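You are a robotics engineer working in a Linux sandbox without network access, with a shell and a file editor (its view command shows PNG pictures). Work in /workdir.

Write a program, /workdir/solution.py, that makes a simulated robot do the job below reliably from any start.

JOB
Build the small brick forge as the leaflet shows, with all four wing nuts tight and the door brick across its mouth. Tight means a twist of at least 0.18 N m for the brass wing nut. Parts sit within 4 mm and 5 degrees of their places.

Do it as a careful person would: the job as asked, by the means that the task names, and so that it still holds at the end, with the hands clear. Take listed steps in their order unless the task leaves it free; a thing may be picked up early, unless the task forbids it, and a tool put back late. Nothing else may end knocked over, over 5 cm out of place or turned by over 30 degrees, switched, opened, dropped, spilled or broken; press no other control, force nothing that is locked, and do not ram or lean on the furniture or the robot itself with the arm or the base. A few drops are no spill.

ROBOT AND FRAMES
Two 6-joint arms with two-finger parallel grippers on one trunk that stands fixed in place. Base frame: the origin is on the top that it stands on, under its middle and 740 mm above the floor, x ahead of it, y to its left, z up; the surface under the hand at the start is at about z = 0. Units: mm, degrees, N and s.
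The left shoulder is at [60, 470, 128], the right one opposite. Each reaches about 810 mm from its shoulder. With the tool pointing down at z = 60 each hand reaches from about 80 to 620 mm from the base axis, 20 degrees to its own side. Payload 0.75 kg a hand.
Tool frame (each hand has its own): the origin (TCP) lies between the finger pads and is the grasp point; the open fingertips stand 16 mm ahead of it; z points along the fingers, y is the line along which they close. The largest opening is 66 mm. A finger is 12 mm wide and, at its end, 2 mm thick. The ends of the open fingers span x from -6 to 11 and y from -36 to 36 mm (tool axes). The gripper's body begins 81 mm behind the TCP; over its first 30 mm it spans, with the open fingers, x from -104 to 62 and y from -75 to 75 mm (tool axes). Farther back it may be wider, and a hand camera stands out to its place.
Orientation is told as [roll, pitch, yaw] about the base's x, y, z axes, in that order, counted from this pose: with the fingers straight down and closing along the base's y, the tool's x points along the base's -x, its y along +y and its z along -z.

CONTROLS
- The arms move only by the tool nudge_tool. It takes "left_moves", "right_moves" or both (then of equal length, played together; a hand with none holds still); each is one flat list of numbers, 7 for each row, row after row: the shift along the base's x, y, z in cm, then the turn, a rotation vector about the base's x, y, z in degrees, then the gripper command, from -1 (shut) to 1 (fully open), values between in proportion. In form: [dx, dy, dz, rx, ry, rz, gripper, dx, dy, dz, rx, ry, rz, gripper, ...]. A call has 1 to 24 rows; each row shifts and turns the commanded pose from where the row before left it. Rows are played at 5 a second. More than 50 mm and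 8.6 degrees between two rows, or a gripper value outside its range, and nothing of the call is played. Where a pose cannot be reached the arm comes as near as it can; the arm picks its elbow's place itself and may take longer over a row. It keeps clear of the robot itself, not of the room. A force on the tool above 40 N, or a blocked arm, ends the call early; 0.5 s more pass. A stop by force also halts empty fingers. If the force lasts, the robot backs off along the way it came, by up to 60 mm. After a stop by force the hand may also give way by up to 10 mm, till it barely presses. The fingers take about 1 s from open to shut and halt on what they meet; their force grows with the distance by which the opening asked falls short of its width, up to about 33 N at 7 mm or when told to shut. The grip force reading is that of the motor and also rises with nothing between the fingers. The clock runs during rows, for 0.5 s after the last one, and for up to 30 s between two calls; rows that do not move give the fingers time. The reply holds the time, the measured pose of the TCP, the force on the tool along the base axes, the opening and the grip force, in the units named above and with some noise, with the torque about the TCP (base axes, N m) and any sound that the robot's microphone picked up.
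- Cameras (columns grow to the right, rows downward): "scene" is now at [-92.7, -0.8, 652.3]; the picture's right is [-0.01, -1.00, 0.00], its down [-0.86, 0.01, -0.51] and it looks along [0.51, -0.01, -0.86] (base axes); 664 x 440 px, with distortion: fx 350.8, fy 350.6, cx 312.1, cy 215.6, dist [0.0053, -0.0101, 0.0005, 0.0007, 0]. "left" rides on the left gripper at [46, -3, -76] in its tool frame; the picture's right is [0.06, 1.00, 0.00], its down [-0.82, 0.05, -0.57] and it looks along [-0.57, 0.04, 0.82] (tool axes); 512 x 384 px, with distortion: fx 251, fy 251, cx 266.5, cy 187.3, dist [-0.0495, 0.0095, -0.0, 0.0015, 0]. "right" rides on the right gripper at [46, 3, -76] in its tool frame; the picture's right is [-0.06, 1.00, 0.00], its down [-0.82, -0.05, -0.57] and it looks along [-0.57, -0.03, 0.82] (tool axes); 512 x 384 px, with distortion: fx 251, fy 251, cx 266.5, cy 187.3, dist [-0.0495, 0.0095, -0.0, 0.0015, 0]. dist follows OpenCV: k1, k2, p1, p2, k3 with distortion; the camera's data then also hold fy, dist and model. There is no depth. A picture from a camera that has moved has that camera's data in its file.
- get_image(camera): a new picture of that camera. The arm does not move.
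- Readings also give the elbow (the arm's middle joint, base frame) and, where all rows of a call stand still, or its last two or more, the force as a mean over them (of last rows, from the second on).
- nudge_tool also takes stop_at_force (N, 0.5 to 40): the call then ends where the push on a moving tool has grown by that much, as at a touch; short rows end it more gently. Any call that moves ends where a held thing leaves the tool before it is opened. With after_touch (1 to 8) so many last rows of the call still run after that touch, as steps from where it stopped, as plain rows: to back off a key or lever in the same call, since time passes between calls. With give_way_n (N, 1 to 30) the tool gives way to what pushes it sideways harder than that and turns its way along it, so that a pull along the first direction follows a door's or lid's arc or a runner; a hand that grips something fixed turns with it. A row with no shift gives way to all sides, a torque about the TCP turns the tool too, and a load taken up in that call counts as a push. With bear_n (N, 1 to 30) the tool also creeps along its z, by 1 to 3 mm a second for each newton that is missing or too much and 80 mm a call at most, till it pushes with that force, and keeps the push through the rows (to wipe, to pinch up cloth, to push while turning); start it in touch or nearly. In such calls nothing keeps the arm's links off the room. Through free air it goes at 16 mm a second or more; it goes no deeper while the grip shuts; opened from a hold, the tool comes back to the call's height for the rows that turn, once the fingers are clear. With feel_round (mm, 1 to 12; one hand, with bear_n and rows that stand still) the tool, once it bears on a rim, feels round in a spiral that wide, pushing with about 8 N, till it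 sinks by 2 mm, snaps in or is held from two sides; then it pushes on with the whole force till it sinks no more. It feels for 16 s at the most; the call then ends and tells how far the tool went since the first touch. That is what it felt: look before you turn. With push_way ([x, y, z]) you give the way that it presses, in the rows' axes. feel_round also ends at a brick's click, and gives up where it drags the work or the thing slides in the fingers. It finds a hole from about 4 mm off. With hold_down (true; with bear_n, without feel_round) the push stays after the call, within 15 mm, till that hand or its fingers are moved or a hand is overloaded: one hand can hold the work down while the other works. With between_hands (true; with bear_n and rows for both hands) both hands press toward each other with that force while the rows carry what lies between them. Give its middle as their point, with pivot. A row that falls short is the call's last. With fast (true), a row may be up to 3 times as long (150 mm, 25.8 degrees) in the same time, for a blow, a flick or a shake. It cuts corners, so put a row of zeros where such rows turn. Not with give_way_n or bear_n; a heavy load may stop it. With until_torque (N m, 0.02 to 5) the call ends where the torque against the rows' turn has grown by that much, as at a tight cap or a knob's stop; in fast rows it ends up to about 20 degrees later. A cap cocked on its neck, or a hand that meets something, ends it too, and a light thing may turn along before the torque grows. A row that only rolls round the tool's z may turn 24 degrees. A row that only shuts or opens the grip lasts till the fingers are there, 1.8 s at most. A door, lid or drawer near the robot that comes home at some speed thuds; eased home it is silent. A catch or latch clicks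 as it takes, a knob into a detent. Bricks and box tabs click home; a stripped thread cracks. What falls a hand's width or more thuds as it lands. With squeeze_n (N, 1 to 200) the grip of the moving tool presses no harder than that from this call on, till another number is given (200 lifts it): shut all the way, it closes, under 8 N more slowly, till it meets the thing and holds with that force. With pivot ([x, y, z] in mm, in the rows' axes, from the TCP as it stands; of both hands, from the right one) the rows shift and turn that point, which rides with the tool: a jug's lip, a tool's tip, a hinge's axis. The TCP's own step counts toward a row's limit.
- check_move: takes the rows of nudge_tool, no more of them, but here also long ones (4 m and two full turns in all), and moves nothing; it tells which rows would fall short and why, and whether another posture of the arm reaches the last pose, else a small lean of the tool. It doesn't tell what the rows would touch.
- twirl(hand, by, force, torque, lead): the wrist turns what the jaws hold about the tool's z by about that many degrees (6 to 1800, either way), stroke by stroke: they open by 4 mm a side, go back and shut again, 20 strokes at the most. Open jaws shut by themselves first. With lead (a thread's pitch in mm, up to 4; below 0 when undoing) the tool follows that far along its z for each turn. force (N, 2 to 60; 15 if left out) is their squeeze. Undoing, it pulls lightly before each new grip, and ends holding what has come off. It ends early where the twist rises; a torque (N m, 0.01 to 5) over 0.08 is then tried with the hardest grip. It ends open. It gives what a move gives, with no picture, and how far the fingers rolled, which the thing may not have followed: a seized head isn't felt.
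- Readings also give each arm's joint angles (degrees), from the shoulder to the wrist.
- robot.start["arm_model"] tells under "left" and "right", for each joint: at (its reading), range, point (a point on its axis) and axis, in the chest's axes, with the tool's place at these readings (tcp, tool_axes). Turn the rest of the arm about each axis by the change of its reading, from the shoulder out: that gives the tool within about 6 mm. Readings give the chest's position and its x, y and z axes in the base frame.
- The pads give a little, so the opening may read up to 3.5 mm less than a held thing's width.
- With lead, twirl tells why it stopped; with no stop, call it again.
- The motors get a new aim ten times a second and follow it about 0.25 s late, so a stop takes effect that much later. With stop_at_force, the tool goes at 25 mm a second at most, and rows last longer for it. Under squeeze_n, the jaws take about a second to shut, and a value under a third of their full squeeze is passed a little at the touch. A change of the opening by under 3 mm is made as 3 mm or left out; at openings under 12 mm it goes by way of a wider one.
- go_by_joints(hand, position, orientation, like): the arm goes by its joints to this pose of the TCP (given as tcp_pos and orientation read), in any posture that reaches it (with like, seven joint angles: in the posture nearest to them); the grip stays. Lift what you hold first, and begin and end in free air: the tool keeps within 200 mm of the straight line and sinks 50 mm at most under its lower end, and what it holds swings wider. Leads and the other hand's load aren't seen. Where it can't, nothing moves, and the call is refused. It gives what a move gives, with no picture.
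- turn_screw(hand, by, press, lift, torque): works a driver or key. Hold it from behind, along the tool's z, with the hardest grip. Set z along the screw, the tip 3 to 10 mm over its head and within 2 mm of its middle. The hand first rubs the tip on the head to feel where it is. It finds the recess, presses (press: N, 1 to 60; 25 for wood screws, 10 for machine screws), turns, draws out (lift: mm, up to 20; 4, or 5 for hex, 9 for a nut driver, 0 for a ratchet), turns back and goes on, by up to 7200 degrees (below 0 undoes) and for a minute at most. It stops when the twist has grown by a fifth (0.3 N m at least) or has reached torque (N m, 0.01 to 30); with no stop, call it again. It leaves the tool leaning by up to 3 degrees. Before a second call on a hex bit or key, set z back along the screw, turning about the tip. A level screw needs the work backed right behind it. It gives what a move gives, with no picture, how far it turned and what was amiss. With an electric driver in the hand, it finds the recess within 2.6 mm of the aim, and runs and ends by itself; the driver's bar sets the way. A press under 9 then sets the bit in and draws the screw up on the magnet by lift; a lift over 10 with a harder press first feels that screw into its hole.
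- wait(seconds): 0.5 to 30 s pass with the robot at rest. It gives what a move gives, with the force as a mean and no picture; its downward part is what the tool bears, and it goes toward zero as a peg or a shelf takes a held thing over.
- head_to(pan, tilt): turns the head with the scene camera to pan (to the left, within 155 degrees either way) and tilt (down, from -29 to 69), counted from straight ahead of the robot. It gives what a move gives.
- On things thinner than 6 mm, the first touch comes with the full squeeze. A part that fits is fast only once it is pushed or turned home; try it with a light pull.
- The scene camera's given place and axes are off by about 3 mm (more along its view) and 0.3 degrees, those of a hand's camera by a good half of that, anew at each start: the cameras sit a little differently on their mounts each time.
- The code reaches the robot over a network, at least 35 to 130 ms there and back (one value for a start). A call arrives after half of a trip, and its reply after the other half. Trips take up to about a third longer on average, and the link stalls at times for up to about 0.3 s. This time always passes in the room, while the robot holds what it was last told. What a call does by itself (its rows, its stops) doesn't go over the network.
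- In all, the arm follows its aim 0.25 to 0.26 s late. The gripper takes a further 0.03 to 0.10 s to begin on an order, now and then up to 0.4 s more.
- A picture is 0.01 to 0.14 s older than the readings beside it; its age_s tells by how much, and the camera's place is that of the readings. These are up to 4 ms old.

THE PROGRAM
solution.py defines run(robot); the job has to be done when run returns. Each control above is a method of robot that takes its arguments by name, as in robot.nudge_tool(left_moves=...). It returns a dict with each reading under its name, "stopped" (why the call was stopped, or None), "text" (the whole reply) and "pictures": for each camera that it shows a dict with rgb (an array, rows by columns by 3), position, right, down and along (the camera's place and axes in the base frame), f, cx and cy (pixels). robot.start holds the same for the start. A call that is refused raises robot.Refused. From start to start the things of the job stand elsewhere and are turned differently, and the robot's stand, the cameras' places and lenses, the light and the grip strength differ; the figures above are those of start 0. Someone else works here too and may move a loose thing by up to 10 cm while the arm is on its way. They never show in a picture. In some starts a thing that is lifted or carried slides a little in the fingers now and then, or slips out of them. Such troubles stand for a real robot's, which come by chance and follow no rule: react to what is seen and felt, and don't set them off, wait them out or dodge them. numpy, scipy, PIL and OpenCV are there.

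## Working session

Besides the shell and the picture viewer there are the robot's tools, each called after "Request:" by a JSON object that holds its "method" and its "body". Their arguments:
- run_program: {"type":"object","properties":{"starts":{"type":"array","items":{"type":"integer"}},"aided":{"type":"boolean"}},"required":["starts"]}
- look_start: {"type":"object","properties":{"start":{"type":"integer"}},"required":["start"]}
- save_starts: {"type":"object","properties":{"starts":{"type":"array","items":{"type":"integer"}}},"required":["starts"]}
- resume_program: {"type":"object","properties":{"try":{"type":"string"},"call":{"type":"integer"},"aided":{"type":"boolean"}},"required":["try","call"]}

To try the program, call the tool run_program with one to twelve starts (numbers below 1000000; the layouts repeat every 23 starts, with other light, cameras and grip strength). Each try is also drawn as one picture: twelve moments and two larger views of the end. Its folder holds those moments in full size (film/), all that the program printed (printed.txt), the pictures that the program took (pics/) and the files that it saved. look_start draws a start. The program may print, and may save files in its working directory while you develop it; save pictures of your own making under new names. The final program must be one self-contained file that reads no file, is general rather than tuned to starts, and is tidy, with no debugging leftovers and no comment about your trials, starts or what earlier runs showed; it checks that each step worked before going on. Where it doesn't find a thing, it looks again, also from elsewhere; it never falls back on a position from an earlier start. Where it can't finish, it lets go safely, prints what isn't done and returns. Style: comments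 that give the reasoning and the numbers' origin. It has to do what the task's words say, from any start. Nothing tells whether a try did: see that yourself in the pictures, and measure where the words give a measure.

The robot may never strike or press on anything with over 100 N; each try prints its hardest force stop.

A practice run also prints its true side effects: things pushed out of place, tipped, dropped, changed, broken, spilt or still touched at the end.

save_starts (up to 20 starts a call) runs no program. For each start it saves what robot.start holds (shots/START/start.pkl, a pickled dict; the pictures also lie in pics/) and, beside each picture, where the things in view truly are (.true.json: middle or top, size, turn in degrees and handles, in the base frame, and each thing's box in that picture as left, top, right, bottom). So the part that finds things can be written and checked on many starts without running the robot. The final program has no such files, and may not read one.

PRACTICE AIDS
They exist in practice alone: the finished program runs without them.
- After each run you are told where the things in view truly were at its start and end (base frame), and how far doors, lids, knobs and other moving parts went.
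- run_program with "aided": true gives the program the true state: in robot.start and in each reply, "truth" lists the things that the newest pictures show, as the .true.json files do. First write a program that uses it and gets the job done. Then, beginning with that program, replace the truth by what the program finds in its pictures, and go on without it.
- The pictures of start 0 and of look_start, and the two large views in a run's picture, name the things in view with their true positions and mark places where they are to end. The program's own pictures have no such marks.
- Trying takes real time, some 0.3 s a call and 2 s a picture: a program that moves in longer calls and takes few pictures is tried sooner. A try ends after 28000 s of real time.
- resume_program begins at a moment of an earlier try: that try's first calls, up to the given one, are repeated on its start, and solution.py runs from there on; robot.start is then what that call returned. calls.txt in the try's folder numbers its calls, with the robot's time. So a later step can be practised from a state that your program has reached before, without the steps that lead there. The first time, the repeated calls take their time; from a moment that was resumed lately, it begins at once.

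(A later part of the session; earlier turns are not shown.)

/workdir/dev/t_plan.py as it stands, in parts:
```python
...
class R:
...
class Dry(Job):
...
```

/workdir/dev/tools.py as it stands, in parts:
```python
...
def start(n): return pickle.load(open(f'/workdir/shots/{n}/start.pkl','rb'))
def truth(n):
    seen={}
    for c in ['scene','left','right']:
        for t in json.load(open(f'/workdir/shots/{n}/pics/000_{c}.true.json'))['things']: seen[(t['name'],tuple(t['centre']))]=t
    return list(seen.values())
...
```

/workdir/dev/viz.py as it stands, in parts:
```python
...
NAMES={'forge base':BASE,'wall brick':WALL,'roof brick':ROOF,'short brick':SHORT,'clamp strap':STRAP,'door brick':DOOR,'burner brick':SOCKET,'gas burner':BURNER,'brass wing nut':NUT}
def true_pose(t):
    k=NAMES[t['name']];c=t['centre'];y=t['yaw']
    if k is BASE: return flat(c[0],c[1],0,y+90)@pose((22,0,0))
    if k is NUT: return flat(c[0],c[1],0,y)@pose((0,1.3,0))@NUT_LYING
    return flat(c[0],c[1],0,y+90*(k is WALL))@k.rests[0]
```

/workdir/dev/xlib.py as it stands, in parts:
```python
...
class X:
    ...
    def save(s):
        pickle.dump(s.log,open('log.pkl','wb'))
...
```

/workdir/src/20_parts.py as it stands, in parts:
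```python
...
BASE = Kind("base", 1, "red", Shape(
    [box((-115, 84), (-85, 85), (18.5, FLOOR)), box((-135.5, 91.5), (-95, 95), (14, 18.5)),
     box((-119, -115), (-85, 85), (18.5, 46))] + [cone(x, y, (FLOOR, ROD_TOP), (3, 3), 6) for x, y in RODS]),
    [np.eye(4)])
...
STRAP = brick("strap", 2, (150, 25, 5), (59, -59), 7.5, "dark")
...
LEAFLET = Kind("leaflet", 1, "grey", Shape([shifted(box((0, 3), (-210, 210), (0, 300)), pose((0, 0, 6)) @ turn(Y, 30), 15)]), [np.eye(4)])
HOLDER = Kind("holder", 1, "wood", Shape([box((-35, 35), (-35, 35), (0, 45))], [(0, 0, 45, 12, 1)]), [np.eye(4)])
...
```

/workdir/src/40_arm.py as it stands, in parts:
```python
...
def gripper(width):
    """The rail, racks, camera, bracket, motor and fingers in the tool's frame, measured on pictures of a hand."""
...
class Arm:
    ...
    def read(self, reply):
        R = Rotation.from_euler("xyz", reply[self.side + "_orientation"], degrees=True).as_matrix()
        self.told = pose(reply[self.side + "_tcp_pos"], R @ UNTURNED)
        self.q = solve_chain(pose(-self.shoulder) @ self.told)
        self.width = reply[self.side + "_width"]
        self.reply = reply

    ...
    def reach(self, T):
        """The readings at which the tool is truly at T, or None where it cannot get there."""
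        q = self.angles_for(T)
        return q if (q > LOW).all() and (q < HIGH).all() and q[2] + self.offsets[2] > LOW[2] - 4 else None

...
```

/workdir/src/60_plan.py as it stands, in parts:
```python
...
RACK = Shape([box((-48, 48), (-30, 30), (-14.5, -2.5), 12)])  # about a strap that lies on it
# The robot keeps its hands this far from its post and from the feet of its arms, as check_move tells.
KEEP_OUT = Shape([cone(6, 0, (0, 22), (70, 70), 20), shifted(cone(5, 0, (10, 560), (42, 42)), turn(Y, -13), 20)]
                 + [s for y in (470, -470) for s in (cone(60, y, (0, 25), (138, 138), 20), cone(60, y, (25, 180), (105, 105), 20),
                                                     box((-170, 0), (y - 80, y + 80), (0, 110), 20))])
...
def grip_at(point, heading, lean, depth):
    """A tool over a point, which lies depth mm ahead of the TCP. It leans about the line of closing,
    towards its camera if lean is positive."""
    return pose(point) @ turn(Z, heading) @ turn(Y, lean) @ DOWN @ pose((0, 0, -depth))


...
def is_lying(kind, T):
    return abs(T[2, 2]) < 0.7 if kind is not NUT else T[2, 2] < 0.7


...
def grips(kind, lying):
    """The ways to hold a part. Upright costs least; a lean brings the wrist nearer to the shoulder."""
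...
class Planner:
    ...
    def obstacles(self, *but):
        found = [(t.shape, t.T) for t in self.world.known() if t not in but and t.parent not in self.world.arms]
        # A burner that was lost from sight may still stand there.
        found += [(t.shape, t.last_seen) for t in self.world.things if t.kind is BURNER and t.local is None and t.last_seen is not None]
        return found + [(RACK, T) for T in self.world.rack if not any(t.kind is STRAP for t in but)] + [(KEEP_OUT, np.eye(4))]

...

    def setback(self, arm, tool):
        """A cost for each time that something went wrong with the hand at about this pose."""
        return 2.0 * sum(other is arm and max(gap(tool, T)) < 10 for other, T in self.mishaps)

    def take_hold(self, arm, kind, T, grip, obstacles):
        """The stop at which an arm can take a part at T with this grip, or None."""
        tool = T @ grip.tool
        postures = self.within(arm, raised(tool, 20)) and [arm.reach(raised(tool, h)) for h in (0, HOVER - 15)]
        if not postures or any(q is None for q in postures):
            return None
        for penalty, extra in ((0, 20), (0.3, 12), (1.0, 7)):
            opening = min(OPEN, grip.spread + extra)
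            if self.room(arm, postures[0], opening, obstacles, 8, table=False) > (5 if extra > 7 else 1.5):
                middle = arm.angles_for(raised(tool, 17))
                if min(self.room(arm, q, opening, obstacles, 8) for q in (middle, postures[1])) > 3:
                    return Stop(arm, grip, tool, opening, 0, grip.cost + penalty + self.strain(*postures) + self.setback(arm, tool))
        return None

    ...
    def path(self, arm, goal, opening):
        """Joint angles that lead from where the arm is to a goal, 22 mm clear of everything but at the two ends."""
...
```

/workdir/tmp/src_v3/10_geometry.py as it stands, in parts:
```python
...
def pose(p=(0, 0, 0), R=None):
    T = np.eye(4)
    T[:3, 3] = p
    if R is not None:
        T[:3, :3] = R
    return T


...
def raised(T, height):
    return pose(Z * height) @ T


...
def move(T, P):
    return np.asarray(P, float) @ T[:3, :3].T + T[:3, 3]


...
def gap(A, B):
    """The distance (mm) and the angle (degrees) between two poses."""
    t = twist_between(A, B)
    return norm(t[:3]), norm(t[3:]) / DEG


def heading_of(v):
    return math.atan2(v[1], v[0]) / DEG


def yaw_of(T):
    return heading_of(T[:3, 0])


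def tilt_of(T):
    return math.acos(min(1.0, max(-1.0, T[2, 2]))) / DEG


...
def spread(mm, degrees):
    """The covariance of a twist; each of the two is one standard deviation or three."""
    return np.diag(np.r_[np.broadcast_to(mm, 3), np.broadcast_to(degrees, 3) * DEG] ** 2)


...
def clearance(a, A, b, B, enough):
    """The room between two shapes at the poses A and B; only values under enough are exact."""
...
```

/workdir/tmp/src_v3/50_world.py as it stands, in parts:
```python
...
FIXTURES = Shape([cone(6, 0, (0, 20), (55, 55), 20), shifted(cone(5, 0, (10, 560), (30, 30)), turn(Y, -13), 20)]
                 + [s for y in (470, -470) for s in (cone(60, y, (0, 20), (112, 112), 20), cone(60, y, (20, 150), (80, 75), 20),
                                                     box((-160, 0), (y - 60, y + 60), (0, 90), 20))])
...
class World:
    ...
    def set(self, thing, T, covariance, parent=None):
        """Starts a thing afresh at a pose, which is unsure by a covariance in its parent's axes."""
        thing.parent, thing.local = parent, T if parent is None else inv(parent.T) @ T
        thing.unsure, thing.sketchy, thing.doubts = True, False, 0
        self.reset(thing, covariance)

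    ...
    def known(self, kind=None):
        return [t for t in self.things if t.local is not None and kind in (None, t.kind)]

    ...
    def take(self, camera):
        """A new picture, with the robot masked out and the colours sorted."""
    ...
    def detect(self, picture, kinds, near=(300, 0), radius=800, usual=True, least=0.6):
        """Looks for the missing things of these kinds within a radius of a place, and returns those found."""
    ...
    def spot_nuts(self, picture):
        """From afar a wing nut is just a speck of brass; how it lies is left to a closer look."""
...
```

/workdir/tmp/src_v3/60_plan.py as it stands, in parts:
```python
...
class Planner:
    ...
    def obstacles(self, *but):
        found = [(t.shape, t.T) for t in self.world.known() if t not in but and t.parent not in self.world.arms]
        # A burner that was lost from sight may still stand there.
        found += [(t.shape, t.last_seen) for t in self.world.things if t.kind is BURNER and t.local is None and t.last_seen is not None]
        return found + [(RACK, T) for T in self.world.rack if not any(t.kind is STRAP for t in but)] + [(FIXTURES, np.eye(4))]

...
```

```bash
cd /workdir; cat src/30_picture.py; ls dev; cat dev/t_probe2.py | head -60; cat dev/t_probe4.py
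```

```text
# ---------------------------------------------------------------------------
# Pictures: the lens model, and finding the edges of known shapes.
# ---------------------------------------------------------------------------


class Picture:
    def __init__(self, data):
        self.rgb = np.asarray(data["rgb"])
        self.height, self.width = self.rgb.shape[:2]
        self.f = np.array([data["f"], data.get("fy", data["f"])], float)
        self.centre = np.array([data["cx"], data["cy"]], float)
        self.dist = np.asarray(data.get("dist", np.zeros(5)), float)
        u, _, v = np.linalg.svd(np.array([data["right"], data["down"], data["along"]], float).T)
        self.told = pose(data["position"], u @ v)
        # Edges are sought in the root of the brightness and in two colour differences, which are
        # weighted up: a shaded brick is as dark as the table, but greyer.
        root = np.sqrt(self.rgb.astype(np.float32) + 6)
        mix = np.array([[1 / 3, 1 / 3, 1 / 3], [0.8, 0, -0.8], [-0.6, 1.2, -0.6]], np.float32)
        self.tones = cv2.GaussianBlur(root @ mix.T, (0, 0), 0.6)
        self.maps = {}
        self.colours = {}
        self.robot = np.zeros((self.height, self.width), np.uint8)  # 1 where the robot is in the way

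    def project(self, Q):
        """The pixels of points given in the camera's frame."""
        k1, k2, p1, p2, k3 = self.dist
        depth = np.maximum(Q[..., 2], 1.0)
        x, y = np.clip(Q[..., 0] / depth, -2, 2), np.clip(Q[..., 1] / depth, -2, 2)
        r2 = x * x + y * y
        gain = 1 + r2 * (k1 + r2 * (k2 + r2 * k3))
        u = x * gain + 2 * p1 * x * y + p2 * (r2 + 2 * x * x)
        v = y * gain + p1 * (r2 + 2 * y * y) + 2 * p2 * x * y
        return np.stack([u, v], -1) * self.f + self.centre

    def slopes(self, Q):
        """How the pixels of these points change with them: N x 2 x 3."""
        here = self.project(Q)
        return np.stack([(self.project(Q + 0.05 * e) - here) / 0.05 for e in np.eye(3)], -1)

    def rays(self, pixels):
        K = np.array([[self.f[0], 0, self.centre[0]], [0, self.f[1], self.centre[1]], [0, 0, 1]])
        flat_points = cv2.undistortPoints(np.asarray(pixels, float).reshape(-1, 1, 2), K, self.dist)[:, 0]
        return np.c_[flat_points, np.ones(len(flat_points))]

    def inside(self, pixels, border=3):
        return ((pixels >= border) & (pixels <= np.array([self.width, self.height]) - 1 - border)).all(-1)

    def sample(self, image, pixels):
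        pixels = pixels.astype(np.float32)
        return cv2.remap(image, pixels[..., 0], pixels[..., 1], cv2.INTER_LINEAR, borderMode=cv2.BORDER_REPLICATE)

    def pick(self, image, pixels, *layer):
        """The values of the nearest pixels; 0 outside the picture."""
        u = np.clip(pixels[..., 0] + 0.5, 0, self.width - 1).astype(int)
        v = np.clip(pixels[..., 1] + 0.5, 0, self.height - 1).astype(int)
        return image[(*layer, v, u)] * self.inside(pixels, 0)

    def clear(self, pixels):
        return self.inside(pixels) & (self.pick(self.robot, pixels) == 0)

    def paint(self, mask, Q, rim=0, value=1):
        """Marks the outline of a convex body, given by its corners in the camera's frame."""
        if Q[:, 2].max() > 20:
            hull = cv2.convexHull(np.round(self.project(Q)).astype(np.int32))
            cv2.fillConvexPoly(mask, hull, value)
            cv2.polylines(mask, [hull], True, value, 2 * rim + 1)

    def sort_colours(self, table_pixels):
        """Evidence (0 to 1) for each colour, judged against the table, which takes out the camera's cast."""
        logs = np.log(cv2.GaussianBlur(self.rgb.astype(np.float32), (0, 0), 0.8) + 8)
        red, green, blue = logs.transpose(2, 0, 1)
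        tints = np.dstack([red - blue, green - (red + blue) / 2, green])
        table = np.stack([self.pick(tints[..., i], table_pixels) for i in range(3)], 1)
        if len(table) > 20:
            tints -= np.median(table[table[:, 0] >= np.percentile(table[:, 0], 75) - 0.15], 0)
        else:
            tints -= [0.46, 0.07, 4.65]  # the table under ordinary light
        warm, yellow, light = tints.transpose(2, 0, 1)
        # Against the table, bricks and steel are 0.2 to 0.4 less warm, the red bricks 0.2 warmer
        # and 0.03 less yellow, brass 0.1 to 0.3 yellower; the table itself scatters by 0.04 and 0.01.
        grey = np.clip((-warm - 0.08) / 0.1, 0, 1)
        brass = np.clip((yellow - 0.045) / 0.05, 0, 1)
        reddish = np.clip((warm - 3 * yellow - 0.1) / 0.12, 0, 1) * (1 - brass) * (warm > 0)
        glint = np.clip((light - 0.4) / 0.2, 0, 1) * (cv2.dilate(brass, np.ones((7, 7))) > 0.9)
        self.colours = {"grey": grey, "red": reddish, "brass": np.maximum(brass, glint),
                        "dark": grey * np.clip((0.5 - light) / 0.4, 0, 1),
                        "wood": np.clip((yellow - 0.005) / 0.02, 0, 1) * (1 - brass) * np.clip((light + 0.3) / 0.3, 0, 1)}

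    def find_edges(self, pixels, normals, reach):
        """For each point the offset along its normal to the likeliest edge, and that edge's strength."""
        steps = np.arange(-math.ceil(reach) - 1.5, math.ceil(reach) + 2, 0.5)
        line = pixels[:, None] + steps[None, :, None] * normals[:, None]
        sideways = normals[:, None, ::-1] * [1, -1]
        profile = sum(self.sample(self.tones, line + s * sideways) for s in (-1, 0, 1)) / 3
        slope = norm(profile[:, 2:] - profile[:, :-2], axis=2)
        left, middle, right = slope[:, :-2], slope[:, 1:-1], slope[:, 2:]
        steps = steps[2:-2]
        peak = (middle >= left) & (middle > right)
        merit = peak * np.minimum(middle, 1.0) * np.exp(-0.5 * (steps / (0.7 * reach)) ** 2)
        rows, best = np.arange(len(pixels)), merit.argmax(1)
        a, b, c = left[rows, best], middle[rows, best], right[rows, best]
        fine = np.clip(0.25 * (c - a) / np.maximum(2 * b - a - c, 1e-6), -0.25, 0.25)
        return steps[best] + fine, b * peak[rows, best]

    def edge_maps(self, blur):
        """Eight maps, one for each direction, of how near a pixel is to an edge across that direction."""
        if "sharp" not in self.maps:
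            gx, gy = (cv2.Sobel(self.tones, cv2.CV_32F, *d) / 8 for d in ((1, 0), (0, 1)))
            xx, yy, xy = (gx * gx).sum(2), (gy * gy).sum(2), (gx * gy).sum(2)
            strength = np.clip((np.sqrt(xx + yy) - 0.12) / 0.45, 0, 1)
            double = np.arctan2(2 * xy, xx - yy)
            self.maps["sharp"] = [strength * np.maximum(np.cos(double - k * math.pi / 4), 0) ** 2 for k in range(8)]
        if blur not in self.maps:
            size = 2 * round(0.7 * blur) + 1
            disc = cv2.getStructuringElement(cv2.MORPH_ELLIPSE, (size, size))
            self.maps[blur] = np.array([cv2.GaussianBlur(cv2.dilate(m.astype(np.float32), disc), (0, 0), 0.6 * blur)
                                        for m in self.maps["sharp"]])
        return self.maps[blur]

    def edge_support(self, pixels, normals, blur):
        """Edge evidence (0 to 1) at pixels (... x N x 2) for edges with these normals."""
        way = np.round(np.arctan2(normals[..., 1], normals[..., 0]) / (math.pi / 8)).astype(int) % 8
        return self.pick(self.edge_maps(blur), pixels, way)

    def outline(self, shape, poses, rows):
        """Pixels and normals of a shape's edge points, for one pose in the camera's frame or many."""
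        R = np.swapaxes(poses[..., :3, :3], -1, -2)
        Q, D = shape.points[rows] @ R + poses[..., None, :3, 3], shape.tangents[rows] @ R
        along = unit(D[..., :2] * Q[..., 2:] - Q[..., :2] * D[..., 2:])
        return self.project(Q), along[..., ::-1] * [1, -1], Q
CAP
FAULTS
ba.py
ba2.py
ba3.py
ba4.py
ba5.py
base.py
cal.py
cal2.py
cal3.py
cal4.py
cal5.py
col.py
e1.py
e2.py
ed.py
fin.py
fin2.py
fin3.py
harness.py
hold.py
kin.py
lf.py
lf2.py
lf3.py
mk.sh
mv.py
n.py
ov.py
t_b2.py
t_b3.py
t_burner.py
t_dbg.py
t_detect.py
t_door.py
t_ik.py
t_ik2.py
t_n1.py
t_n2.py
t_n3.py
t_plan.py
t_probe.py
t_probe2.py
t_probe3.py
t_probe4.py
t_probe5.py
t_sag.py
tools.py
viz.py
x1.py
x2.py
x3.py
x4.py
x5.py
xlib.py
from t_probe import *
sh=np.array([60,-470,128.])
P=lambda q:pose(sh)@chain(q)[0]
S=[]
for post,qs,t in D:
    m=re.search(r"\(row (\d+): the arm would meet",t)
    if m:
        n=int(m[1])
        if n>6: S.append((post,qs[n-2],qs[n-1]))
print(len(S),sum(s[0] for s in S))
g=gripper(50)
def parts(q):
    T=P(q);_,_,pts=chain(q);el,wr=sh+pts[2],sh+pts[3]
    return T,el,wr
if __name__=='__main__':
  for post in (True,False):
    print('post' if post else 'foot')
    rows=[]
    for p,a,b in S:
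        if p!=post: continue
        q=(a+b)/2;T,el,wr=parts(q);c=np.array([6,0,0]) if post else np.array([60,-470,0])
        pts=move(T,g.skin);d=FIXTURES.distance(pts);i=d.argmin()
        rows.append([d[i],*g.skin[i],norm(pts[i,:2]-c[:2]),pts[i,2],heading_of(pts[i]-c),q[1],q[2],q[4],norm(wr[:2]-c[:2]),wr[2],norm(T[:2,3]-c[:2]),T[2,3],180-tilt_of(T)])
    rows=np.array(rows);rows=rows[np.argsort(rows[:,0])]
    print(np.percentile(rows[:,0],[0,10,25,50,75,90,95,100]))
    print('   d  toolxyz      r z head   q2 q3 q5  wr wz  tr tz lean')
    for r in rows[::max(1,len(rows)//30)]: print(' '.join(f'{v:5.0f}' for v in r))
from t_probe2 import *
def K(a,b,c,d,e,h):
    return Shape([cone(6, 0, (0, 22), (a,a), 20), shifted(cone(5, 0, (10, 560), (b,b)), turn(Y, -13), 20),cone(60,-470,(0,25),(c,c),20),cone(60,-470,(25,h),(d,e),20)])
def room(k,q):
    T=P(q);r=clearance(g,T,k,np.eye(4),40)
    tool,_,pts=chain(q);balls=sh+np.vstack([np.linspace(pts[2],pts[3],8)[1:],pts[3]+45*tool[:3,2]])
    return min(r,k.distance(balls).min()-45)
for par in ((55,30,112,80,75,150),(66,38,130,100,100,165),(68,40,135,102,100,170),(70,42,138,105,105,180)):
    k=K(*par)
    for post in (True,False):
        r=np.array([room(k,b) for p,a,b in S if p==post]);print(par,post,np.percentile(r,[10,25,50,75,90,95,98,100]).round())
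k=K(68,40,135,102,100,170)
for p,a,b in S:
    if room(k,b)>3: T=P(b);print(p,round(room(k,b)),b.round(),T[:3,3].round(),round(180-tilt_of(T)))
```

```bash
cd /workdir/dev; python3 t_probe4.py 2>&1 | head -12; cat base.py; ls ../start0/pics ../runs | tail -30
```

```text
552 161
(55, 30, 112, 80, 75, 150) True [-23. -14.  -4.   4.   6.   8.   9.  20.]
(55, 30, 112, 80, 75, 150) False [-14.  -2.   8.  14.  18.  19.  21.  25.]
(66, 38, 130, 100, 100, 165) True [-31. -22. -11.  -4.  -2.   0.   2.  15.]
(66, 38, 130, 100, 100, 165) False [-35. -21. -13.  -6.  -1.   3.   6.  15.]
(68, 40, 135, 102, 100, 170) True [-33. -24. -13.  -6.  -3.  -1.   1.  14.]
(68, 40, 135, 102, 100, 170) False [-37. -24. -14.  -7.  -2.   2.   6.  15.]
(70, 42, 138, 105, 105, 180) True [-34. -26. -15.  -7.  -4.  -3.  -1.  12.]
(70, 42, 138, 105, 105, 180) False [-43. -29. -18. -11.  -6.  -2.   3.  12.]
False 4 [  15.   -7.  154.   47.   50. -136.] [ 191. -320.   15.] 34
False 5 [  17.    6.  148.   46.   68. -157.] [ 151. -303.   25.] 52
False 4 [ 75.   0. 149. -42.  64. 151.] [ 212. -367.   25.] 44
import glob,sys
for f in sorted(glob.glob('/workdir/src/*.py')):
    exec(compile(open(f).read(),f,'exec'),globals())
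import pickle,json
from tools import montage,start,truth
np.set_printoptions(precision=2,suppress=True,linewidth=170)
019_start1
020_start1
021_start1
022_start1
023_start1
024_start1
025_start1
026_start1
027_start1
027_start2
027_start3
027_start4
028_start0
028_start1
028_start14
028_start4
028_start5
028_start6
028_start8
028_start9
029_start1
029_start4

../start0/pics:
000_left.json
000_left.png
000_right.json
000_right.png
000_scene.json
000_scene.png
```

```bash
cd /workdir; python3 - <<'P'
import sys;sys.path.insert(0,'dev')
from ed import sub
s=open('src/60_plan.py').read()
a=s.index("# The robot keeps its hands this far");b=s.index("BERTH = ")
s=s[:a]+s[b:]
s=s.replace("[(KEEP_OUT, np.eye(4))]","[(FIXTURES, np.eye(4))]")
s=s.replace('''    def setback(self, arm, tool):
        """A cost for each time that something went wrong with the hand at about this pose."""
        return 2.0 * sum(other is arm and max(gap(tool, T)) < 10 for other, T in self.mishaps)
''','''    def risk(self, arm, tool):
        """A cost for each time that something went wrong with the hand at about this pose, and for
        coming near the robot itself, which stops its hands up to 22 mm short of its body."""
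        crowding = max(0, 22 - clearance(gripper(40), tool, FIXTURES, np.eye(4), 22))
        return crowding / 4 + 2 * sum(other is arm and max(gap(tool, T)) < 10 for other, T in self.mishaps)
''').replace("self.setback(","self.risk(")
open('src/60_plan.py','w').write(s)
P
cat dev/t_door.py | head -30; cat dev/ed.py; cat dev/viz.py | head -40; cd dev; (F=1 timeout 500 python3 t_plan.py 4 7 15 > ../tmp/d1.txt 2>&1 &) ; F=1 timeout 500 python3 t_plan.py 0 10 14; sleep 20; cat ../tmp/d1.txt
```

```text
from base import *
exec(open('viz.py').read())
class R:
    def __init__(s,st): s.start=st
def built(n,upto=16):
    w=World(R(start(n)));P=Planner(w)
    t=[t for t in truth(n) if t['name']=='forge base'][0];w.set(w.base,true_pose(t),spread(1,1))
    for kind,place in STEPS[:upto]:
        th=[x for x in w.things if x.kind is kind and x.local is None][0];w.set(th,w.base.T@place,spread(1,1));th.built_in=True
    return w,P
if __name__=='__main__':
  for n in map(int,sys.argv[1:]):
    w,P=built(n);T=w.base.T@STEPS[16][1];ob=P.obstacles();print(n,'base',w.base.T[:2,3],round(yaw_of(w.base.T)),'door',T[:2,3],[round(norm(T[:2,3]-a.shoulder[:2])) for a in w.arms])
    if len(sys.argv)>3: 
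        e=P.endings(DOOR,forge_goal(DOOR,T),ob);print('   ',len(e),[(s.arm.side[0],round(180-tilt_of(s.tool)),round(s.cost,1),round(P.room(s.arm,s.arm.reach(s.tool),s.opening,ob,12,table=False),1)) for s,_ in sorted(e,key=lambda x:x[0].cost)[:3]]);continue
    for drop in (0,6,12):
        out=[]
        for arm,h,lean in itertools.product(w.arms,range(0,360,10),(0,10,20,30,40,50,60,70,-10,-20,-30,-40,-50,-60,-70)):
            tool=raised(T@grip_at((0,0,67),h,lean,9),drop);q=arm.reach(tool)
            if q is None or arm.reach(raised(tool,25-drop)) is None: continue
            out.append((round(P.room(arm,q,26,ob,12,table=False),1),arm.side[0],h,lean,round(q[2])))
        print(drop,sorted(out)[::-1][:8])
def sub(f,a,b,n=1):
    s=open('/workdir/src/'+f).read(); assert s.count(a)>=1,(f,a); assert n==0 or s.count(a)==n,(f,a,s.count(a)); open('/workdir/src/'+f,'w').write(s.replace(a,b))
def overlay(world,p,k=1.5,gamma=0.7):
    im=cv2.resize((255*(p.rgb/255.)**gamma).astype(np.uint8),None,fx=k,fy=k,interpolation=cv2.INTER_CUBIC)
    cs,_=cv2.findContours(cv2.resize(p.robot,None,fx=k,fy=k,interpolation=cv2.INTER_NEAREST),cv2.RETR_LIST,cv2.CHAIN_APPROX_SIMPLE);cv2.drawContours(im,cs,-1,(0,160,255),1)
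    th=world.known()
    for t,rows in zip(th,world.showing(p,[(t.shape,t.T) for t in th]) if th else []):
        if not len(rows): continue
        uv,n,_=p.outline(t.shape,inv(p.eye.T)@t.T,rows);o,st=p.find_edges(uv,n,1.5)
        for u,g in zip(uv,(np.abs(o)<1.1)&(st>.2)): cv2.circle(im,tuple(np.round(((u+.5)*k-.5)*16).astype(int)),14,(0,255,0) if g else (255,0,0),-1,cv2.LINE_AA,4)
    return im
NAMES={'forge base':BASE,'wall brick':WALL,'roof brick':ROOF,'short brick':SHORT,'clamp strap':STRAP,'door brick':DOOR,'burner brick':SOCKET,'gas burner':BURNER,'brass wing nut':NUT}
def true_pose(t):
    k=NAMES[t['name']];c=t['centre'];y=t['yaw']
    if k is BASE: return flat(c[0],c[1],0,y+90)@pose((22,0,0))
    if k is NUT: return flat(c[0],c[1],0,y)@pose((0,1.3,0))@NUT_LYING
    return flat(c[0],c[1],0,y+90*(k is WALL))@k.rests[0]
0 78 
10 73 wing : SHOVE(r40 [ 657. -250.]/26->[ 612. -269.]/-5) R38(3)R0
14 51 
4 101 
7 44 wall : [wing ]R38(7)L0d13
15 73 wing : SHOVE(r20 [  56. -346.]/86->[ 102. -346.]/42)  SHOVE(r33 [ 102. -346.]/42->[ 150. -360.]/32) R44(14)R38(4)R0
```

```bash
cd /workdir/dev; python3 t_door.py 2 2>&1 | cut -c1-400; (F=1 timeout 500 python3 t_plan.py 3 > ../tmp/d1.txt 2>&1 &) ; F=1 timeout 500 python3 t_plan.py 12 22; cat ../tmp/d1.txt; ls ../shots/2/pics ../shots/3/pics; ls ../start*
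```

```text
2 base [387.4  50.8] -169 door [480.66  68.93] [581, 684]
0 [(np.float64(2.4), 'l', 310, -70, 27), (np.float64(2.4), 'l', 130, 70, 27), (np.float64(2.1), 'l', 310, -60, 27), (np.float64(2.1), 'l', 130, 60, 27), (np.float64(1.6), 'l', 320, -70, 53), (np.float64(1.6), 'l', 140, 70, 53), (np.float64(1.3), 'l', 330, -70, 68), (np.float64(1.3), 'l', 320, -60, 51)]
6 [(np.float64(2.4), 'l', 310, -70, 26), (np.float64(2.4), 'l', 130, 70, 26), (np.float64(2.1), 'l', 310, -60, 26), (np.float64(2.1), 'l', 130, 60, 26), (np.float64(1.6), 'l', 320, -70, 52), (np.float64(1.6), 'l', 140, 70, 52), (np.float64(1.3), 'l', 330, -70, 68), (np.float64(1.3), 'l', 320, -60, 51)]
12 [(np.float64(2.4), 'l', 310, -70, 25), (np.float64(2.4), 'l', 130, 70, 25), (np.float64(2.1), 'l', 310, -60, 24), (np.float64(2.1), 'l', 130, 60, 24), (np.float64(1.6), 'l', 320, -70, 52), (np.float64(1.6), 'l', 140, 70, 52), (np.float64(1.3), 'l', 330, -70, 68), (np.float64(1.3), 'l', 320, -60, 50)]
12 93 short: SHOVE(l22 [627. 214.]/-62->[641. 218.]/-80)  SHOVE(l40 [641. 218.]/-80->[645. 196.]/-68)  SHOVE(l30 [645. 196.]/-68->[654. 179.]/-56) FAIL(picks 0 at [654. 179.  16.] -56) wing :R12(6)R0(6)R38(3)R0
22 66 
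3 66 wing :FAIL(picks 0 at [477. -86.   8.] 83)
../shots/2/pics:
000_left.json
000_left.png
000_left.true.json
000_right.json
000_right.png
000_right.true.json
000_scene.json
000_scene.png
000_scene.true.json

../shots/3/pics:
000_left.json
000_left.png
000_left.true.json
000_right.json
000_right.png
000_right.true.json
000_scene.json
000_scene.png
000_scene.true.json
pics
```

```bash
cd /workdir; python3 - <<'P'
from PIL import Image
ims=[Image.open(f'shots/{n}/pics/000_scene.png').convert('RGB') for n in (2,3,12,15)]
W=Image.new('RGB',(1328,880))
for i,m in enumerate(ims): W.paste(m,((i%2)*664,(i//2)*440))
W.save('tmp/a.png')
P
cd dev; python3 - <<'P'
from base import *
for n in (3,12): print([(t['name'][:10],np.round(t['centre'][:2]).tolist(),round(t['yaw'])) for t in truth(n)])
P
```

```text
[('forge base', [331.0, 3.0], -88), ('wall brick', [287.0, 154.0], -85), ('wall brick', [168.0, 72.0], 176), ('wall brick', [428.0, 248.0], 92), ('wall brick', [302.0, 517.0], -46), ('short bric', [515.0, 373.0], 110), ('roof brick', [364.0, -464.0], 12), ('clamp stra', [234.0, -327.0], -10), ('short bric', [177.0, 293.0], -179), ('roof brick', [111.0, -158.0], -81), ('clamp stra', [225.0, -383.0], -10), ('burner bri', [474.0, -202.0], 99), ('gas burner', [280.0, 229.0], 66), ('door brick', [497.0, 63.0], 85), ('brass wing', [485.0, -87.0], 83), ('brass wing', [599.0, -404.0], 83)]
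[('forge base', [323.0, -132.0], -85), ('wall brick', [184.0, 40.0], -84), ('wall brick', [251.0, 122.0], -79), ('wall brick', [77.0, 234.0], 31), ('wall brick', [182.0, 309.0], 171), ('short bric', [385.0, 58.0], -85), ('roof brick', [316.0, -292.0], -180), ('clamp stra', [301.0, -387.0], 9), ('short bric', [627.0, 214.0], -62), ('roof brick', [135.0, -161.0], -69), ('clamp stra', [310.0, -442.0], 9), ('burner bri', [440.0, -430.0], 96), ('gas burner', [359.0, 368.0], 23), ('door brick', [504.0, 18.0], -60), ('brass wing', [489.0, -189.0], 100), ('brass wing', [231.0, -545.0], -156)]
```

View /workdir/tmp/a.png

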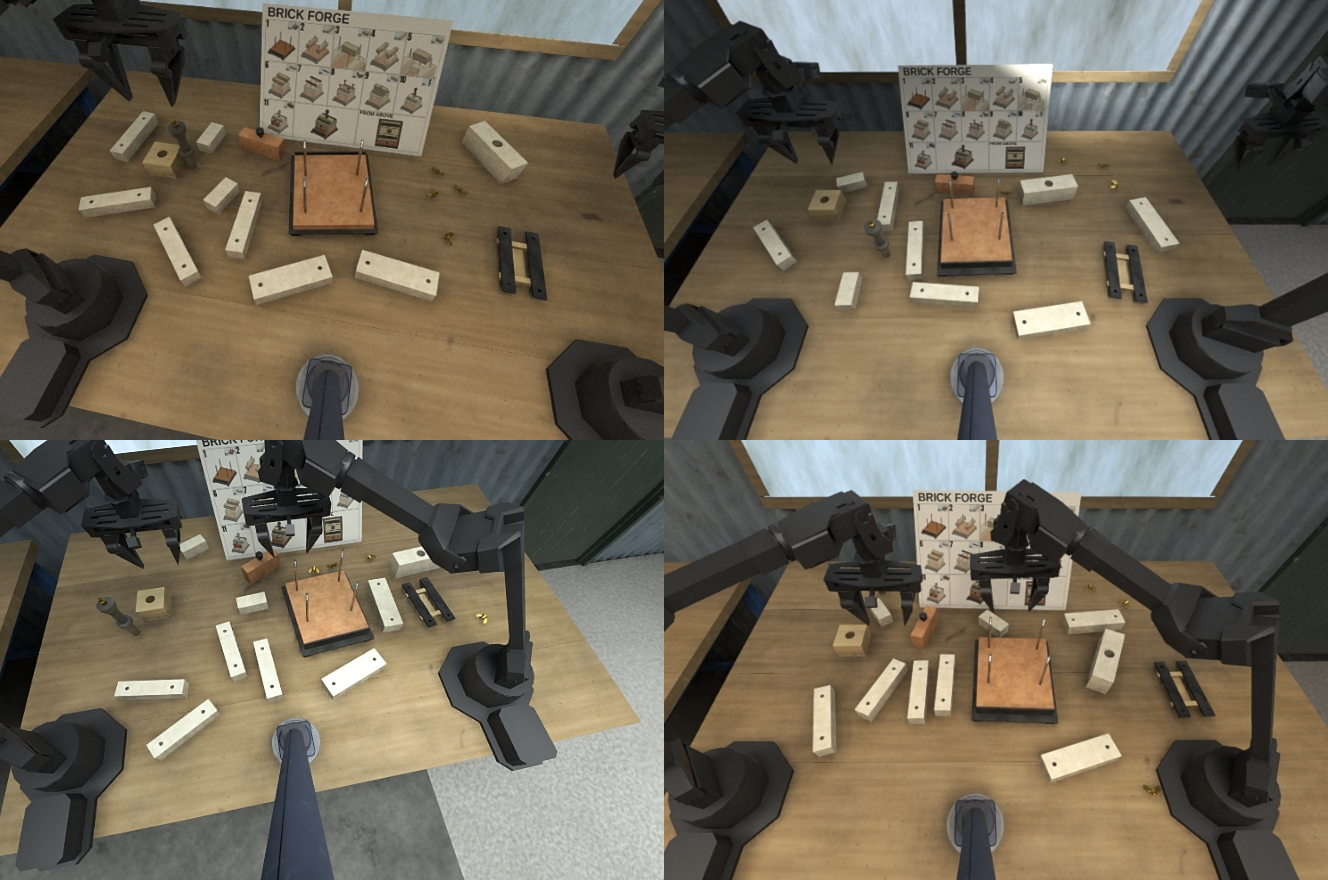

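```bash
cd /workdir/dev; cat > t_why.py <<'P'
import sys
args=sys.argv[1:];sys.argv=sys.argv[:1]
exec(open('t_plan.py').read().split("for n in map")[0])
def setup(n,seed=0):
    job=Dry(R(start(n)));w=job.world;P=job.plan;rng=np.random.default_rng(n+seed)
    for t in truth(n):
        k=NAMES[t['name']];th=[x for x in w.things if x.kind is k and x.local is None]
        if th: w.set(th[0],true_pose(t),spread(1,1))
        if k is STRAP: w.rack.append(th[0].T)
    p=w.take('scene');w.detect(p,[LEAFLET,HOLDER],least=.45);w.spot_nuts(p)
    for a in w.arms:
        s=1 if a.side=='left' else -1;a.q=a.reach(grip_at((230,s*540,260),180+25*s,0,0))
    return job,w,P
def why(w,P,th):
    obs=[(t.kind.name,t.shape,t.T) for t in w.known() if t is not th]+[('fix',FIXTURES,np.eye(4))]
    for g in grips(th.kind,is_lying(th.kind,th.T)):
        for a in w.arms:
            T=th.T@g.tool;q=a.reach(T);q2=a.reach(raised(T,35))
            if q is None: continue
            hand=gripper(round(min(66,g.spread+7)))
            rs=sorted((round(min(clearance(hand,raised(T,h),s,at,20) for h in (0,17,35)),1),n) for n,s,at in obs)[:2]
            print(a.side[0],'lean',round(math.copysign(180-tilt_of(T),-T[2,0])),'head',round(heading_of(-T[:3,2])),'cost',round(g.cost,1),'up' if q2 is not None else 'NOUP',q.round(),'table',move(T,hand.corners)[hand.corners[:,2]<-70,2].min().round(),[(float(r),n) for r,n in rs if r<8])
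if __name__=='__main__':
    n=int(args[0]);job,w,P=setup(n);print([(t.kind.name,t.T[:2,3].round(),round(yaw_of(t.T))) for t in w.known() if t.kind in(LEAFLET,HOLDER,BASE)])
    p=np.array(list(map(float,args[1:3])));th=min(w.known(),key=lambda t:norm(t.T[:2,3]-p));why(w,P,th)
P
python3 t_why.py 12 627 214; python3 t_why.py 3 477 -86
```

```text
[('base', array([ 345., -130.]), 5), ('leaflet', array([637., 264.]), -10), ('holder', array([431., 324.]), 91)]
l lean -12 head 118 cost 0.6 up [ -22.   59.   32.   -8.   79. -139.] table 93.0 [(-1.5, 'leaflet')]
l lean -17 head 118 cost 0.8 up [ -21.   54.   43.  -12.   70. -136.] table 89.0 [(-1.4, 'leaflet')]
l lean 12 head 118 cost 0.9 up [-22.  59.  32.  -8.  79.  41.] table 87.0 [(-1.5, 'leaflet')]
l lean 17 head 118 cost 1.1 up [-21.  54.  43. -12.  70.  44.] table 80.0 [(-1.4, 'leaflet')]
l lean -25 head 118 cost 1.2 up [ -19.   49.   56.  -20.   58. -129.] table 69.0 [(-1.3, 'leaflet')]
l lean 25 head 118 cost 1.6 up [-19.  49.  56. -20.  58.  51.] table 68.0 [(-1.3, 'leaflet')]
l lean -35 head 118 cost 1.8 up [ -16.   45.   67.  -34.   48. -116.] table 43.0 [(-1.3, 'leaflet')]
l lean -12 head 118 cost 1.9 up [ -22.   59.   31.   -8.   80. -139.] table 98.0 [(-1.3, 'leaflet')]
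l lean 35 head 118 cost 2.0 up [-16.  45.  67. -34.  48.  64.] table 51.0 [(-1.3, 'leaflet')]
l lean -17 head 118 cost 2.1 up [ -21.   54.   43.  -12.   71. -136.] table 94.0 [(-1.2, 'leaflet')]
l lean 12 head 118 cost 2.1 up [-22.  59.  31.  -8.  80.  41.] table 92.0 [(-1.5, 'leaflet')]
l lean -45 head 118 cost 2.2 up [-14.  43.  75. -53.  41. -98.] table 17.0 [(-1.4, 'leaflet')]
l lean 17 head 118 cost 2.4 up [-21.  54.  43. -12.  71.  44.] table 85.0 [(-1.2, 'leaflet')]
l lean -25 head 118 cost 2.5 up [ -19.   48.   55.  -20.   59. -129.] table 74.0 [(-1.3, 'leaflet')]
l lean 25 head 118 cost 2.8 up [-19.  48.  55. -20.  59.  51.] table 73.0 [(-1.3, 'leaflet')]
l lean -35 head 118 cost 3.0 up [ -16.   44.   66.  -33.   48. -116.] table 48.0 [(-1.5, 'leaflet')]
l lean 35 head 118 cost 3.3 up [-16.  44.  66. -33.  48.  64.] table 56.0 [(-1.5, 'leaflet')]
l lean -45 head 118 cost 3.5 up [-14.  43.  75. -52.  42. -98.] table 22.0 [(-1.0, 'leaflet')]
[('base', array([353.,   4.]), 2), ('leaflet', array([563.,  -2.]), 3)]
r lean 0 head -91 cost 0.0 up [42. 54. 44.  0. 82. 49.] table 88.0 [(-6.5, 'burner brick')]
r lean 12 head 173 cost 0.3 up [ 45.  46.  60. -10.  67.  56.] table 78.0 [(-5.6, 'burner brick'), (0.7, 'base')]
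r lean 0 head 67 cost 0.5 up [  42.   54.   44.   -0.   82. -131.] table 88.0 [(-20.2, 'base'), (-6.5, 'burner brick')]
r lean 25 head 173 cost 0.6 up [ 49.  41.  71. -25.  56.  69.] table 60.0 [(-20.9, 'base'), (-3.1, 'burner brick')]
r lean -12 head 173 cost 0.8 up [  45.   46.   60.  -10.   67. -124.] table 84.0 [(-17.8, 'base'), (-5.6, 'burner brick')]
r lean 38 head 173 cost 0.9 up [ 53.  40.  80. -45.  49.  87.] table 38.0 [(-25.3, 'base'), (-0.7, 'burner brick')]
r lean 44 head 173 cost 1.1 up [ 55.  40.  83. -55.  48.  97.] table 27.0 [(-19.8, 'base'), (0.3, 'burner brick')]
r lean -25 head 173 cost 1.1 up [  49.   41.   71.  -25.   56. -111.] table 61.0 [(-20.9, 'base'), (-3.1, 'burner brick')]
r lean -38 head 173 cost 1.4 up [ 53.  40.  80. -45.  49. -93.] table 28.0 [(-25.3, 'base'), (-0.7, 'burner brick')]
r lean -44 head 173 cost 1.6 up [ 55.  40.  83. -55.  48. -83.] table 11.0 [(-20.2, 'base'), (0.3, 'burner brick')]
r lean 54 head 173 cost 2.4 up [ 57.  41.  87. -71.  51. 112.] table 8.0 [(-15.4, 'base'), (1.8, 'burner brick')]
r lean -54 head 173 cost 2.9 up [ 57.  41.  87. -71.  51. -68.] table -16.0 [(-19.0, 'base'), (1.8, 'burner brick')]
r lean 0 head -91 cost 4.0 up [42. 54. 44.  0. 82. 37.] table 88.0 [(-6.8, 'burner brick')]
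r lean 0 head -91 cost 4.0 up [42. 54. 44.  0. 82. 61.] table 88.0 [(-7.7, 'burner brick')]
r lean 12 head -175 cost 4.3 up [45. 44. 63. -8. 64. 43.] table 78.0 [(-6.5, 'burner brick')]
r lean 12 head 161 cost 4.3 up [ 46.  48.  56. -11.  71.  68.] table 78.0 [(-5.4, 'burner brick'), (-1.3, 'base')]
r lean -12 head -19 cost 4.3 NOUP [38. 65. 23. 10. 98. 58.] table 84.0 [(-7.6, 'burner brick'), (-1.0, 'leaflet')]
r lean 0 head 67 cost 4.5 up [  42.   54.   44.   -0.   82. -143.] table 88.0 [(-9.0, 'base'), (-6.8, 'burner brick')]
r lean 0 head 67 cost 4.5 up [  42.   54.   44.   -0.   82. -119.] table 88.0 [(-20.8, 'base'), (-7.7, 'burner brick')]
r lean 25 head -175 cost 4.6 up [ 48.  39.  76. -23.  48.  56.] table 60.0 [(-8.1, 'base'), (-6.9, 'burner brick')]
r lean 25 head 161 cost 4.6 up [ 50.  45.  65. -26.  64.  80.] table 60.0 [(-18.2, 'base'), (-0.4, 'burner brick')]
r lean -12 head -175 cost 4.8 up [  45.   44.   63.   -8.   64. -137.] table 84.0 [(-17.3, 'base'), (-6.5, 'burner brick')]
r lean 12 head -19 cost 4.8 NOUP [  38.   65.   23.   10.   98. -122.] table 78.0 [(-7.6, 'burner brick'), (1.0, 'base')]
r lean -12 head 161 cost 4.8 up [  46.   48.   56.  -11.   71. -112.] table 84.0 [(-18.5, 'base'), (-5.4, 'burner brick')]
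r lean 38 head -175 cost 5.0 up [ 51.  36.  87. -46.  38.  78.] table 38.0 [(-15.5, 'base'), (-7.3, 'burner brick')]
l lean 38 head 161 cost 5.0 up [-59.  67.  27.  28.  59. -49.] table 38.0 [(-30.9, 'base'), (3.1, 'burner brick')]
r lean 38 head 161 cost 5.0 up [ 54.  44.  71. -43.  60.  94.] table 38.0 [(-30.9, 'base'), (3.1, 'burner brick')]
r lean 44 head -175 cost 5.1 up [ 53.  36.  91. -59.  37.  92.] table 27.0 [(-15.5, 'base'), (-8.0, 'burner brick')]
l lean 44 head 161 cost 5.1 up [-60.  61.  40.  37.  49. -59.] table 27.0 [(-22.0, 'base'), (5.1, 'burner brick')]
r lean 44 head 161 cost 5.1 up [ 56.  45.  73. -51.  60. 101.] table 27.0 [(-22.0, 'base'), (5.1, 'burner brick')]
r lean -25 head -175 cost 5.1 up [  48.   39.   76.  -23.   48. -124.] table 61.0 [(-9.1, 'base'), (-6.9, 'burner brick')]
r lean -25 head 161 cost 5.1 up [  50.   45.   65.  -26.   64. -100.] table 61.0 [(-18.2, 'base'), (-0.4, 'burner brick')]
r lean -38 head -175 cost 5.5 up [  51.   36.   87.  -46.   38. -102.] table 28.0 [(-15.5, 'base'), (-7.3, 'burner brick')]
l lean -38 head 161 cost 5.5 up [-59.  67.  27.  28.  59. 131.] table 28.0 [(-30.9, 'base'), (3.1, 'burner brick')]
r lean -38 head 161 cost 5.5 up [ 54.  44.  71. -43.  60. -86.] table 28.0 [(-30.9, 'base'), (3.1, 'burner brick')]
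r lean -44 head -175 cost 5.6 up [ 53.  36.  91. -59.  37. -88.] table 11.0 [(-19.3, 'base'), (-8.0, 'burner brick')]
l lean -44 head 161 cost 5.6 up [-60.  61.  40.  37.  49. 121.] table 11.0 [(-22.0, 'base'), (5.1, 'burner brick')]
r lean -44 head 161 cost 5.6 up [ 56.  45.  73. -51.  60. -79.] table 11.0 [(-22.0, 'base'), (5.1, 'burner brick')]
r lean 54 head -175 cost 6.3 up [ 55.  37.  96. -82.  39. 115.] table 8.0 [(-15.5, 'base'), (-7.4, 'burner brick')]
l lean 54 head 161 cost 6.3 up [-62.  58.  52.  58.  41. -79.] table 8.0 [(-15.5, 'base')]
r lean 54 head 161 cost 6.3 up [ 59.  46.  76. -63.  63. 111.] table 8.0 [(-15.5, 'base')]
r lean -54 head -175 cost 6.8 up [ 55.  37.  96. -82.  39. -65.] table -16.0 [(-19.7, 'base'), (-7.4, 'burner brick')]
l lean -54 head 161 cost 6.8 up [-62.  58.  52.  58.  41. 101.] table -16.0 [(-15.5, 'base')]
r lean -54 head 161 cost 6.8 up [ 59.  46.  76. -63.  63. -69.] table -16.0 [(-15.5, 'base')]
```

```bash
cd /workdir; diff tmp/src_v3/80_steps.py src/80_steps.py; grep -n "def unblock" -A22 tmp/src_v3/*.py
```

```text
27a28
>             self.attempt = None
40a42
>                 self.plan.mishaps += [self.attempt] if self.attempt else []
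67,68c69,74
<         if held or not any(self.unblock(thing) for thing in self.loose(kind)):
<             raise Trouble(f"no way to bring the {kind.name} to its place")
---
>         for thing in self.loose(kind) if not held and kind is not BURNER else ():  # the burner would topple
>             push = self.plan.shove(thing)
>             if push:
>                 self.shove(thing, push)
>                 return
>         raise Trouble(f"no way to bring the {kind.name} to its place")
95,110d100
<     def unblock(self, thing):
<         """Puts aside a neighbour that leaves no room to take a part. Returns whether it did."""
<         others = [t for t in self.world.known() if t is not thing and not t.built_in and t.kind not in (BASE, LEAFLET, HOLDER)]
<         others.sort(key=lambda t: norm(t.T[:2, 3] - thing.T[:2, 3]))
<         for count in (1, 2):
<             for some in itertools.combinations(others[:4], count):
<                 if len(self.plan.holds(thing, self.plan.obstacles(thing, *some), 30)) > len(self.plan.holds(thing, self.plan.obstacles(thing), 30)):
<                     if some[0].sketchy:
<                         self.inspect(some[0])
<                         return True
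<                     way = self.plan.aside(some[0], [(BERTH, self.world.base.T), (BERTH, flat(*thing.T[:2, 3], 0, 0))])
<                     if way:
<                         self.carry(some[0], way)
<                         return True
<         return False
< 
137c127
<             if far < 3.2 and (angle < 4 or thing.kind is BURNER):
---
>             if far < (2.6 if thing.kind is DOOR else 3.2) and (angle < 4 or thing.kind is BURNER):
tmp/src_v3/80_steps.py:95:    def unblock(self, thing):
tmp/src_v3/80_steps.py-96-        """Puts aside a neighbour that leaves no room to take a part. Returns whether it did."""
tmp/src_v3/80_steps.py-97-        others = [t for t in self.world.known() if t is not thing and not t.built_in and t.kind not in (BASE, LEAFLET, HOLDER)]
tmp/src_v3/80_steps.py-98-        others.sort(key=lambda t: norm(t.T[:2, 3] - thing.T[:2, 3]))
tmp/src_v3/80_steps.py-99-        for count in (1, 2):
tmp/src_v3/80_steps.py-100-            for some in itertools.combinations(others[:4], count):
tmp/src_v3/80_steps.py-101-                if len(self.plan.holds(thing, self.plan.obstacles(thing, *some), 30)) > len(self.plan.holds(thing, self.plan.obstacles(thing), 30)):
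tmp/src_v3/80_steps.py-102-                    if some[0].sketchy:
tmp/src_v3/80_steps.py-103-                        self.inspect(some[0])
tmp/src_v3/80_steps.py-104-                        return True
tmp/src_v3/80_steps.py-105-                    way = self.plan.aside(some[0], [(BERTH, self.world.base.T), (BERTH, flat(*thing.T[:2, 3], 0, 0))])
tmp/src_v3/80_steps.py-106-                    if way:
tmp/src_v3/80_steps.py-107-                        self.carry(some[0], way)
tmp/src_v3/80_steps.py-108-                        return True
tmp/src_v3/80_steps.py-109-        return False
tmp/src_v3/80_steps.py-110-
tmp/src_v3/80_steps.py-111-    def carry(self, thing, way):
tmp/src_v3/80_steps.py-112-        """One pick and place. Returns whether the part is now in the forge."""
tmp/src_v3/80_steps.py-113-        _, pick, end, place = way
tmp/src_v3/80_steps.py-114-        base = self.world.base
tmp/src_v3/80_steps.py-115-        local = inv(base.T) @ end.T
tmp/src_v3/80_steps.py-116-        if thing is not pick.arm.load:
tmp/src_v3/80_steps.py-117-            self.pick(thing, pick)
```

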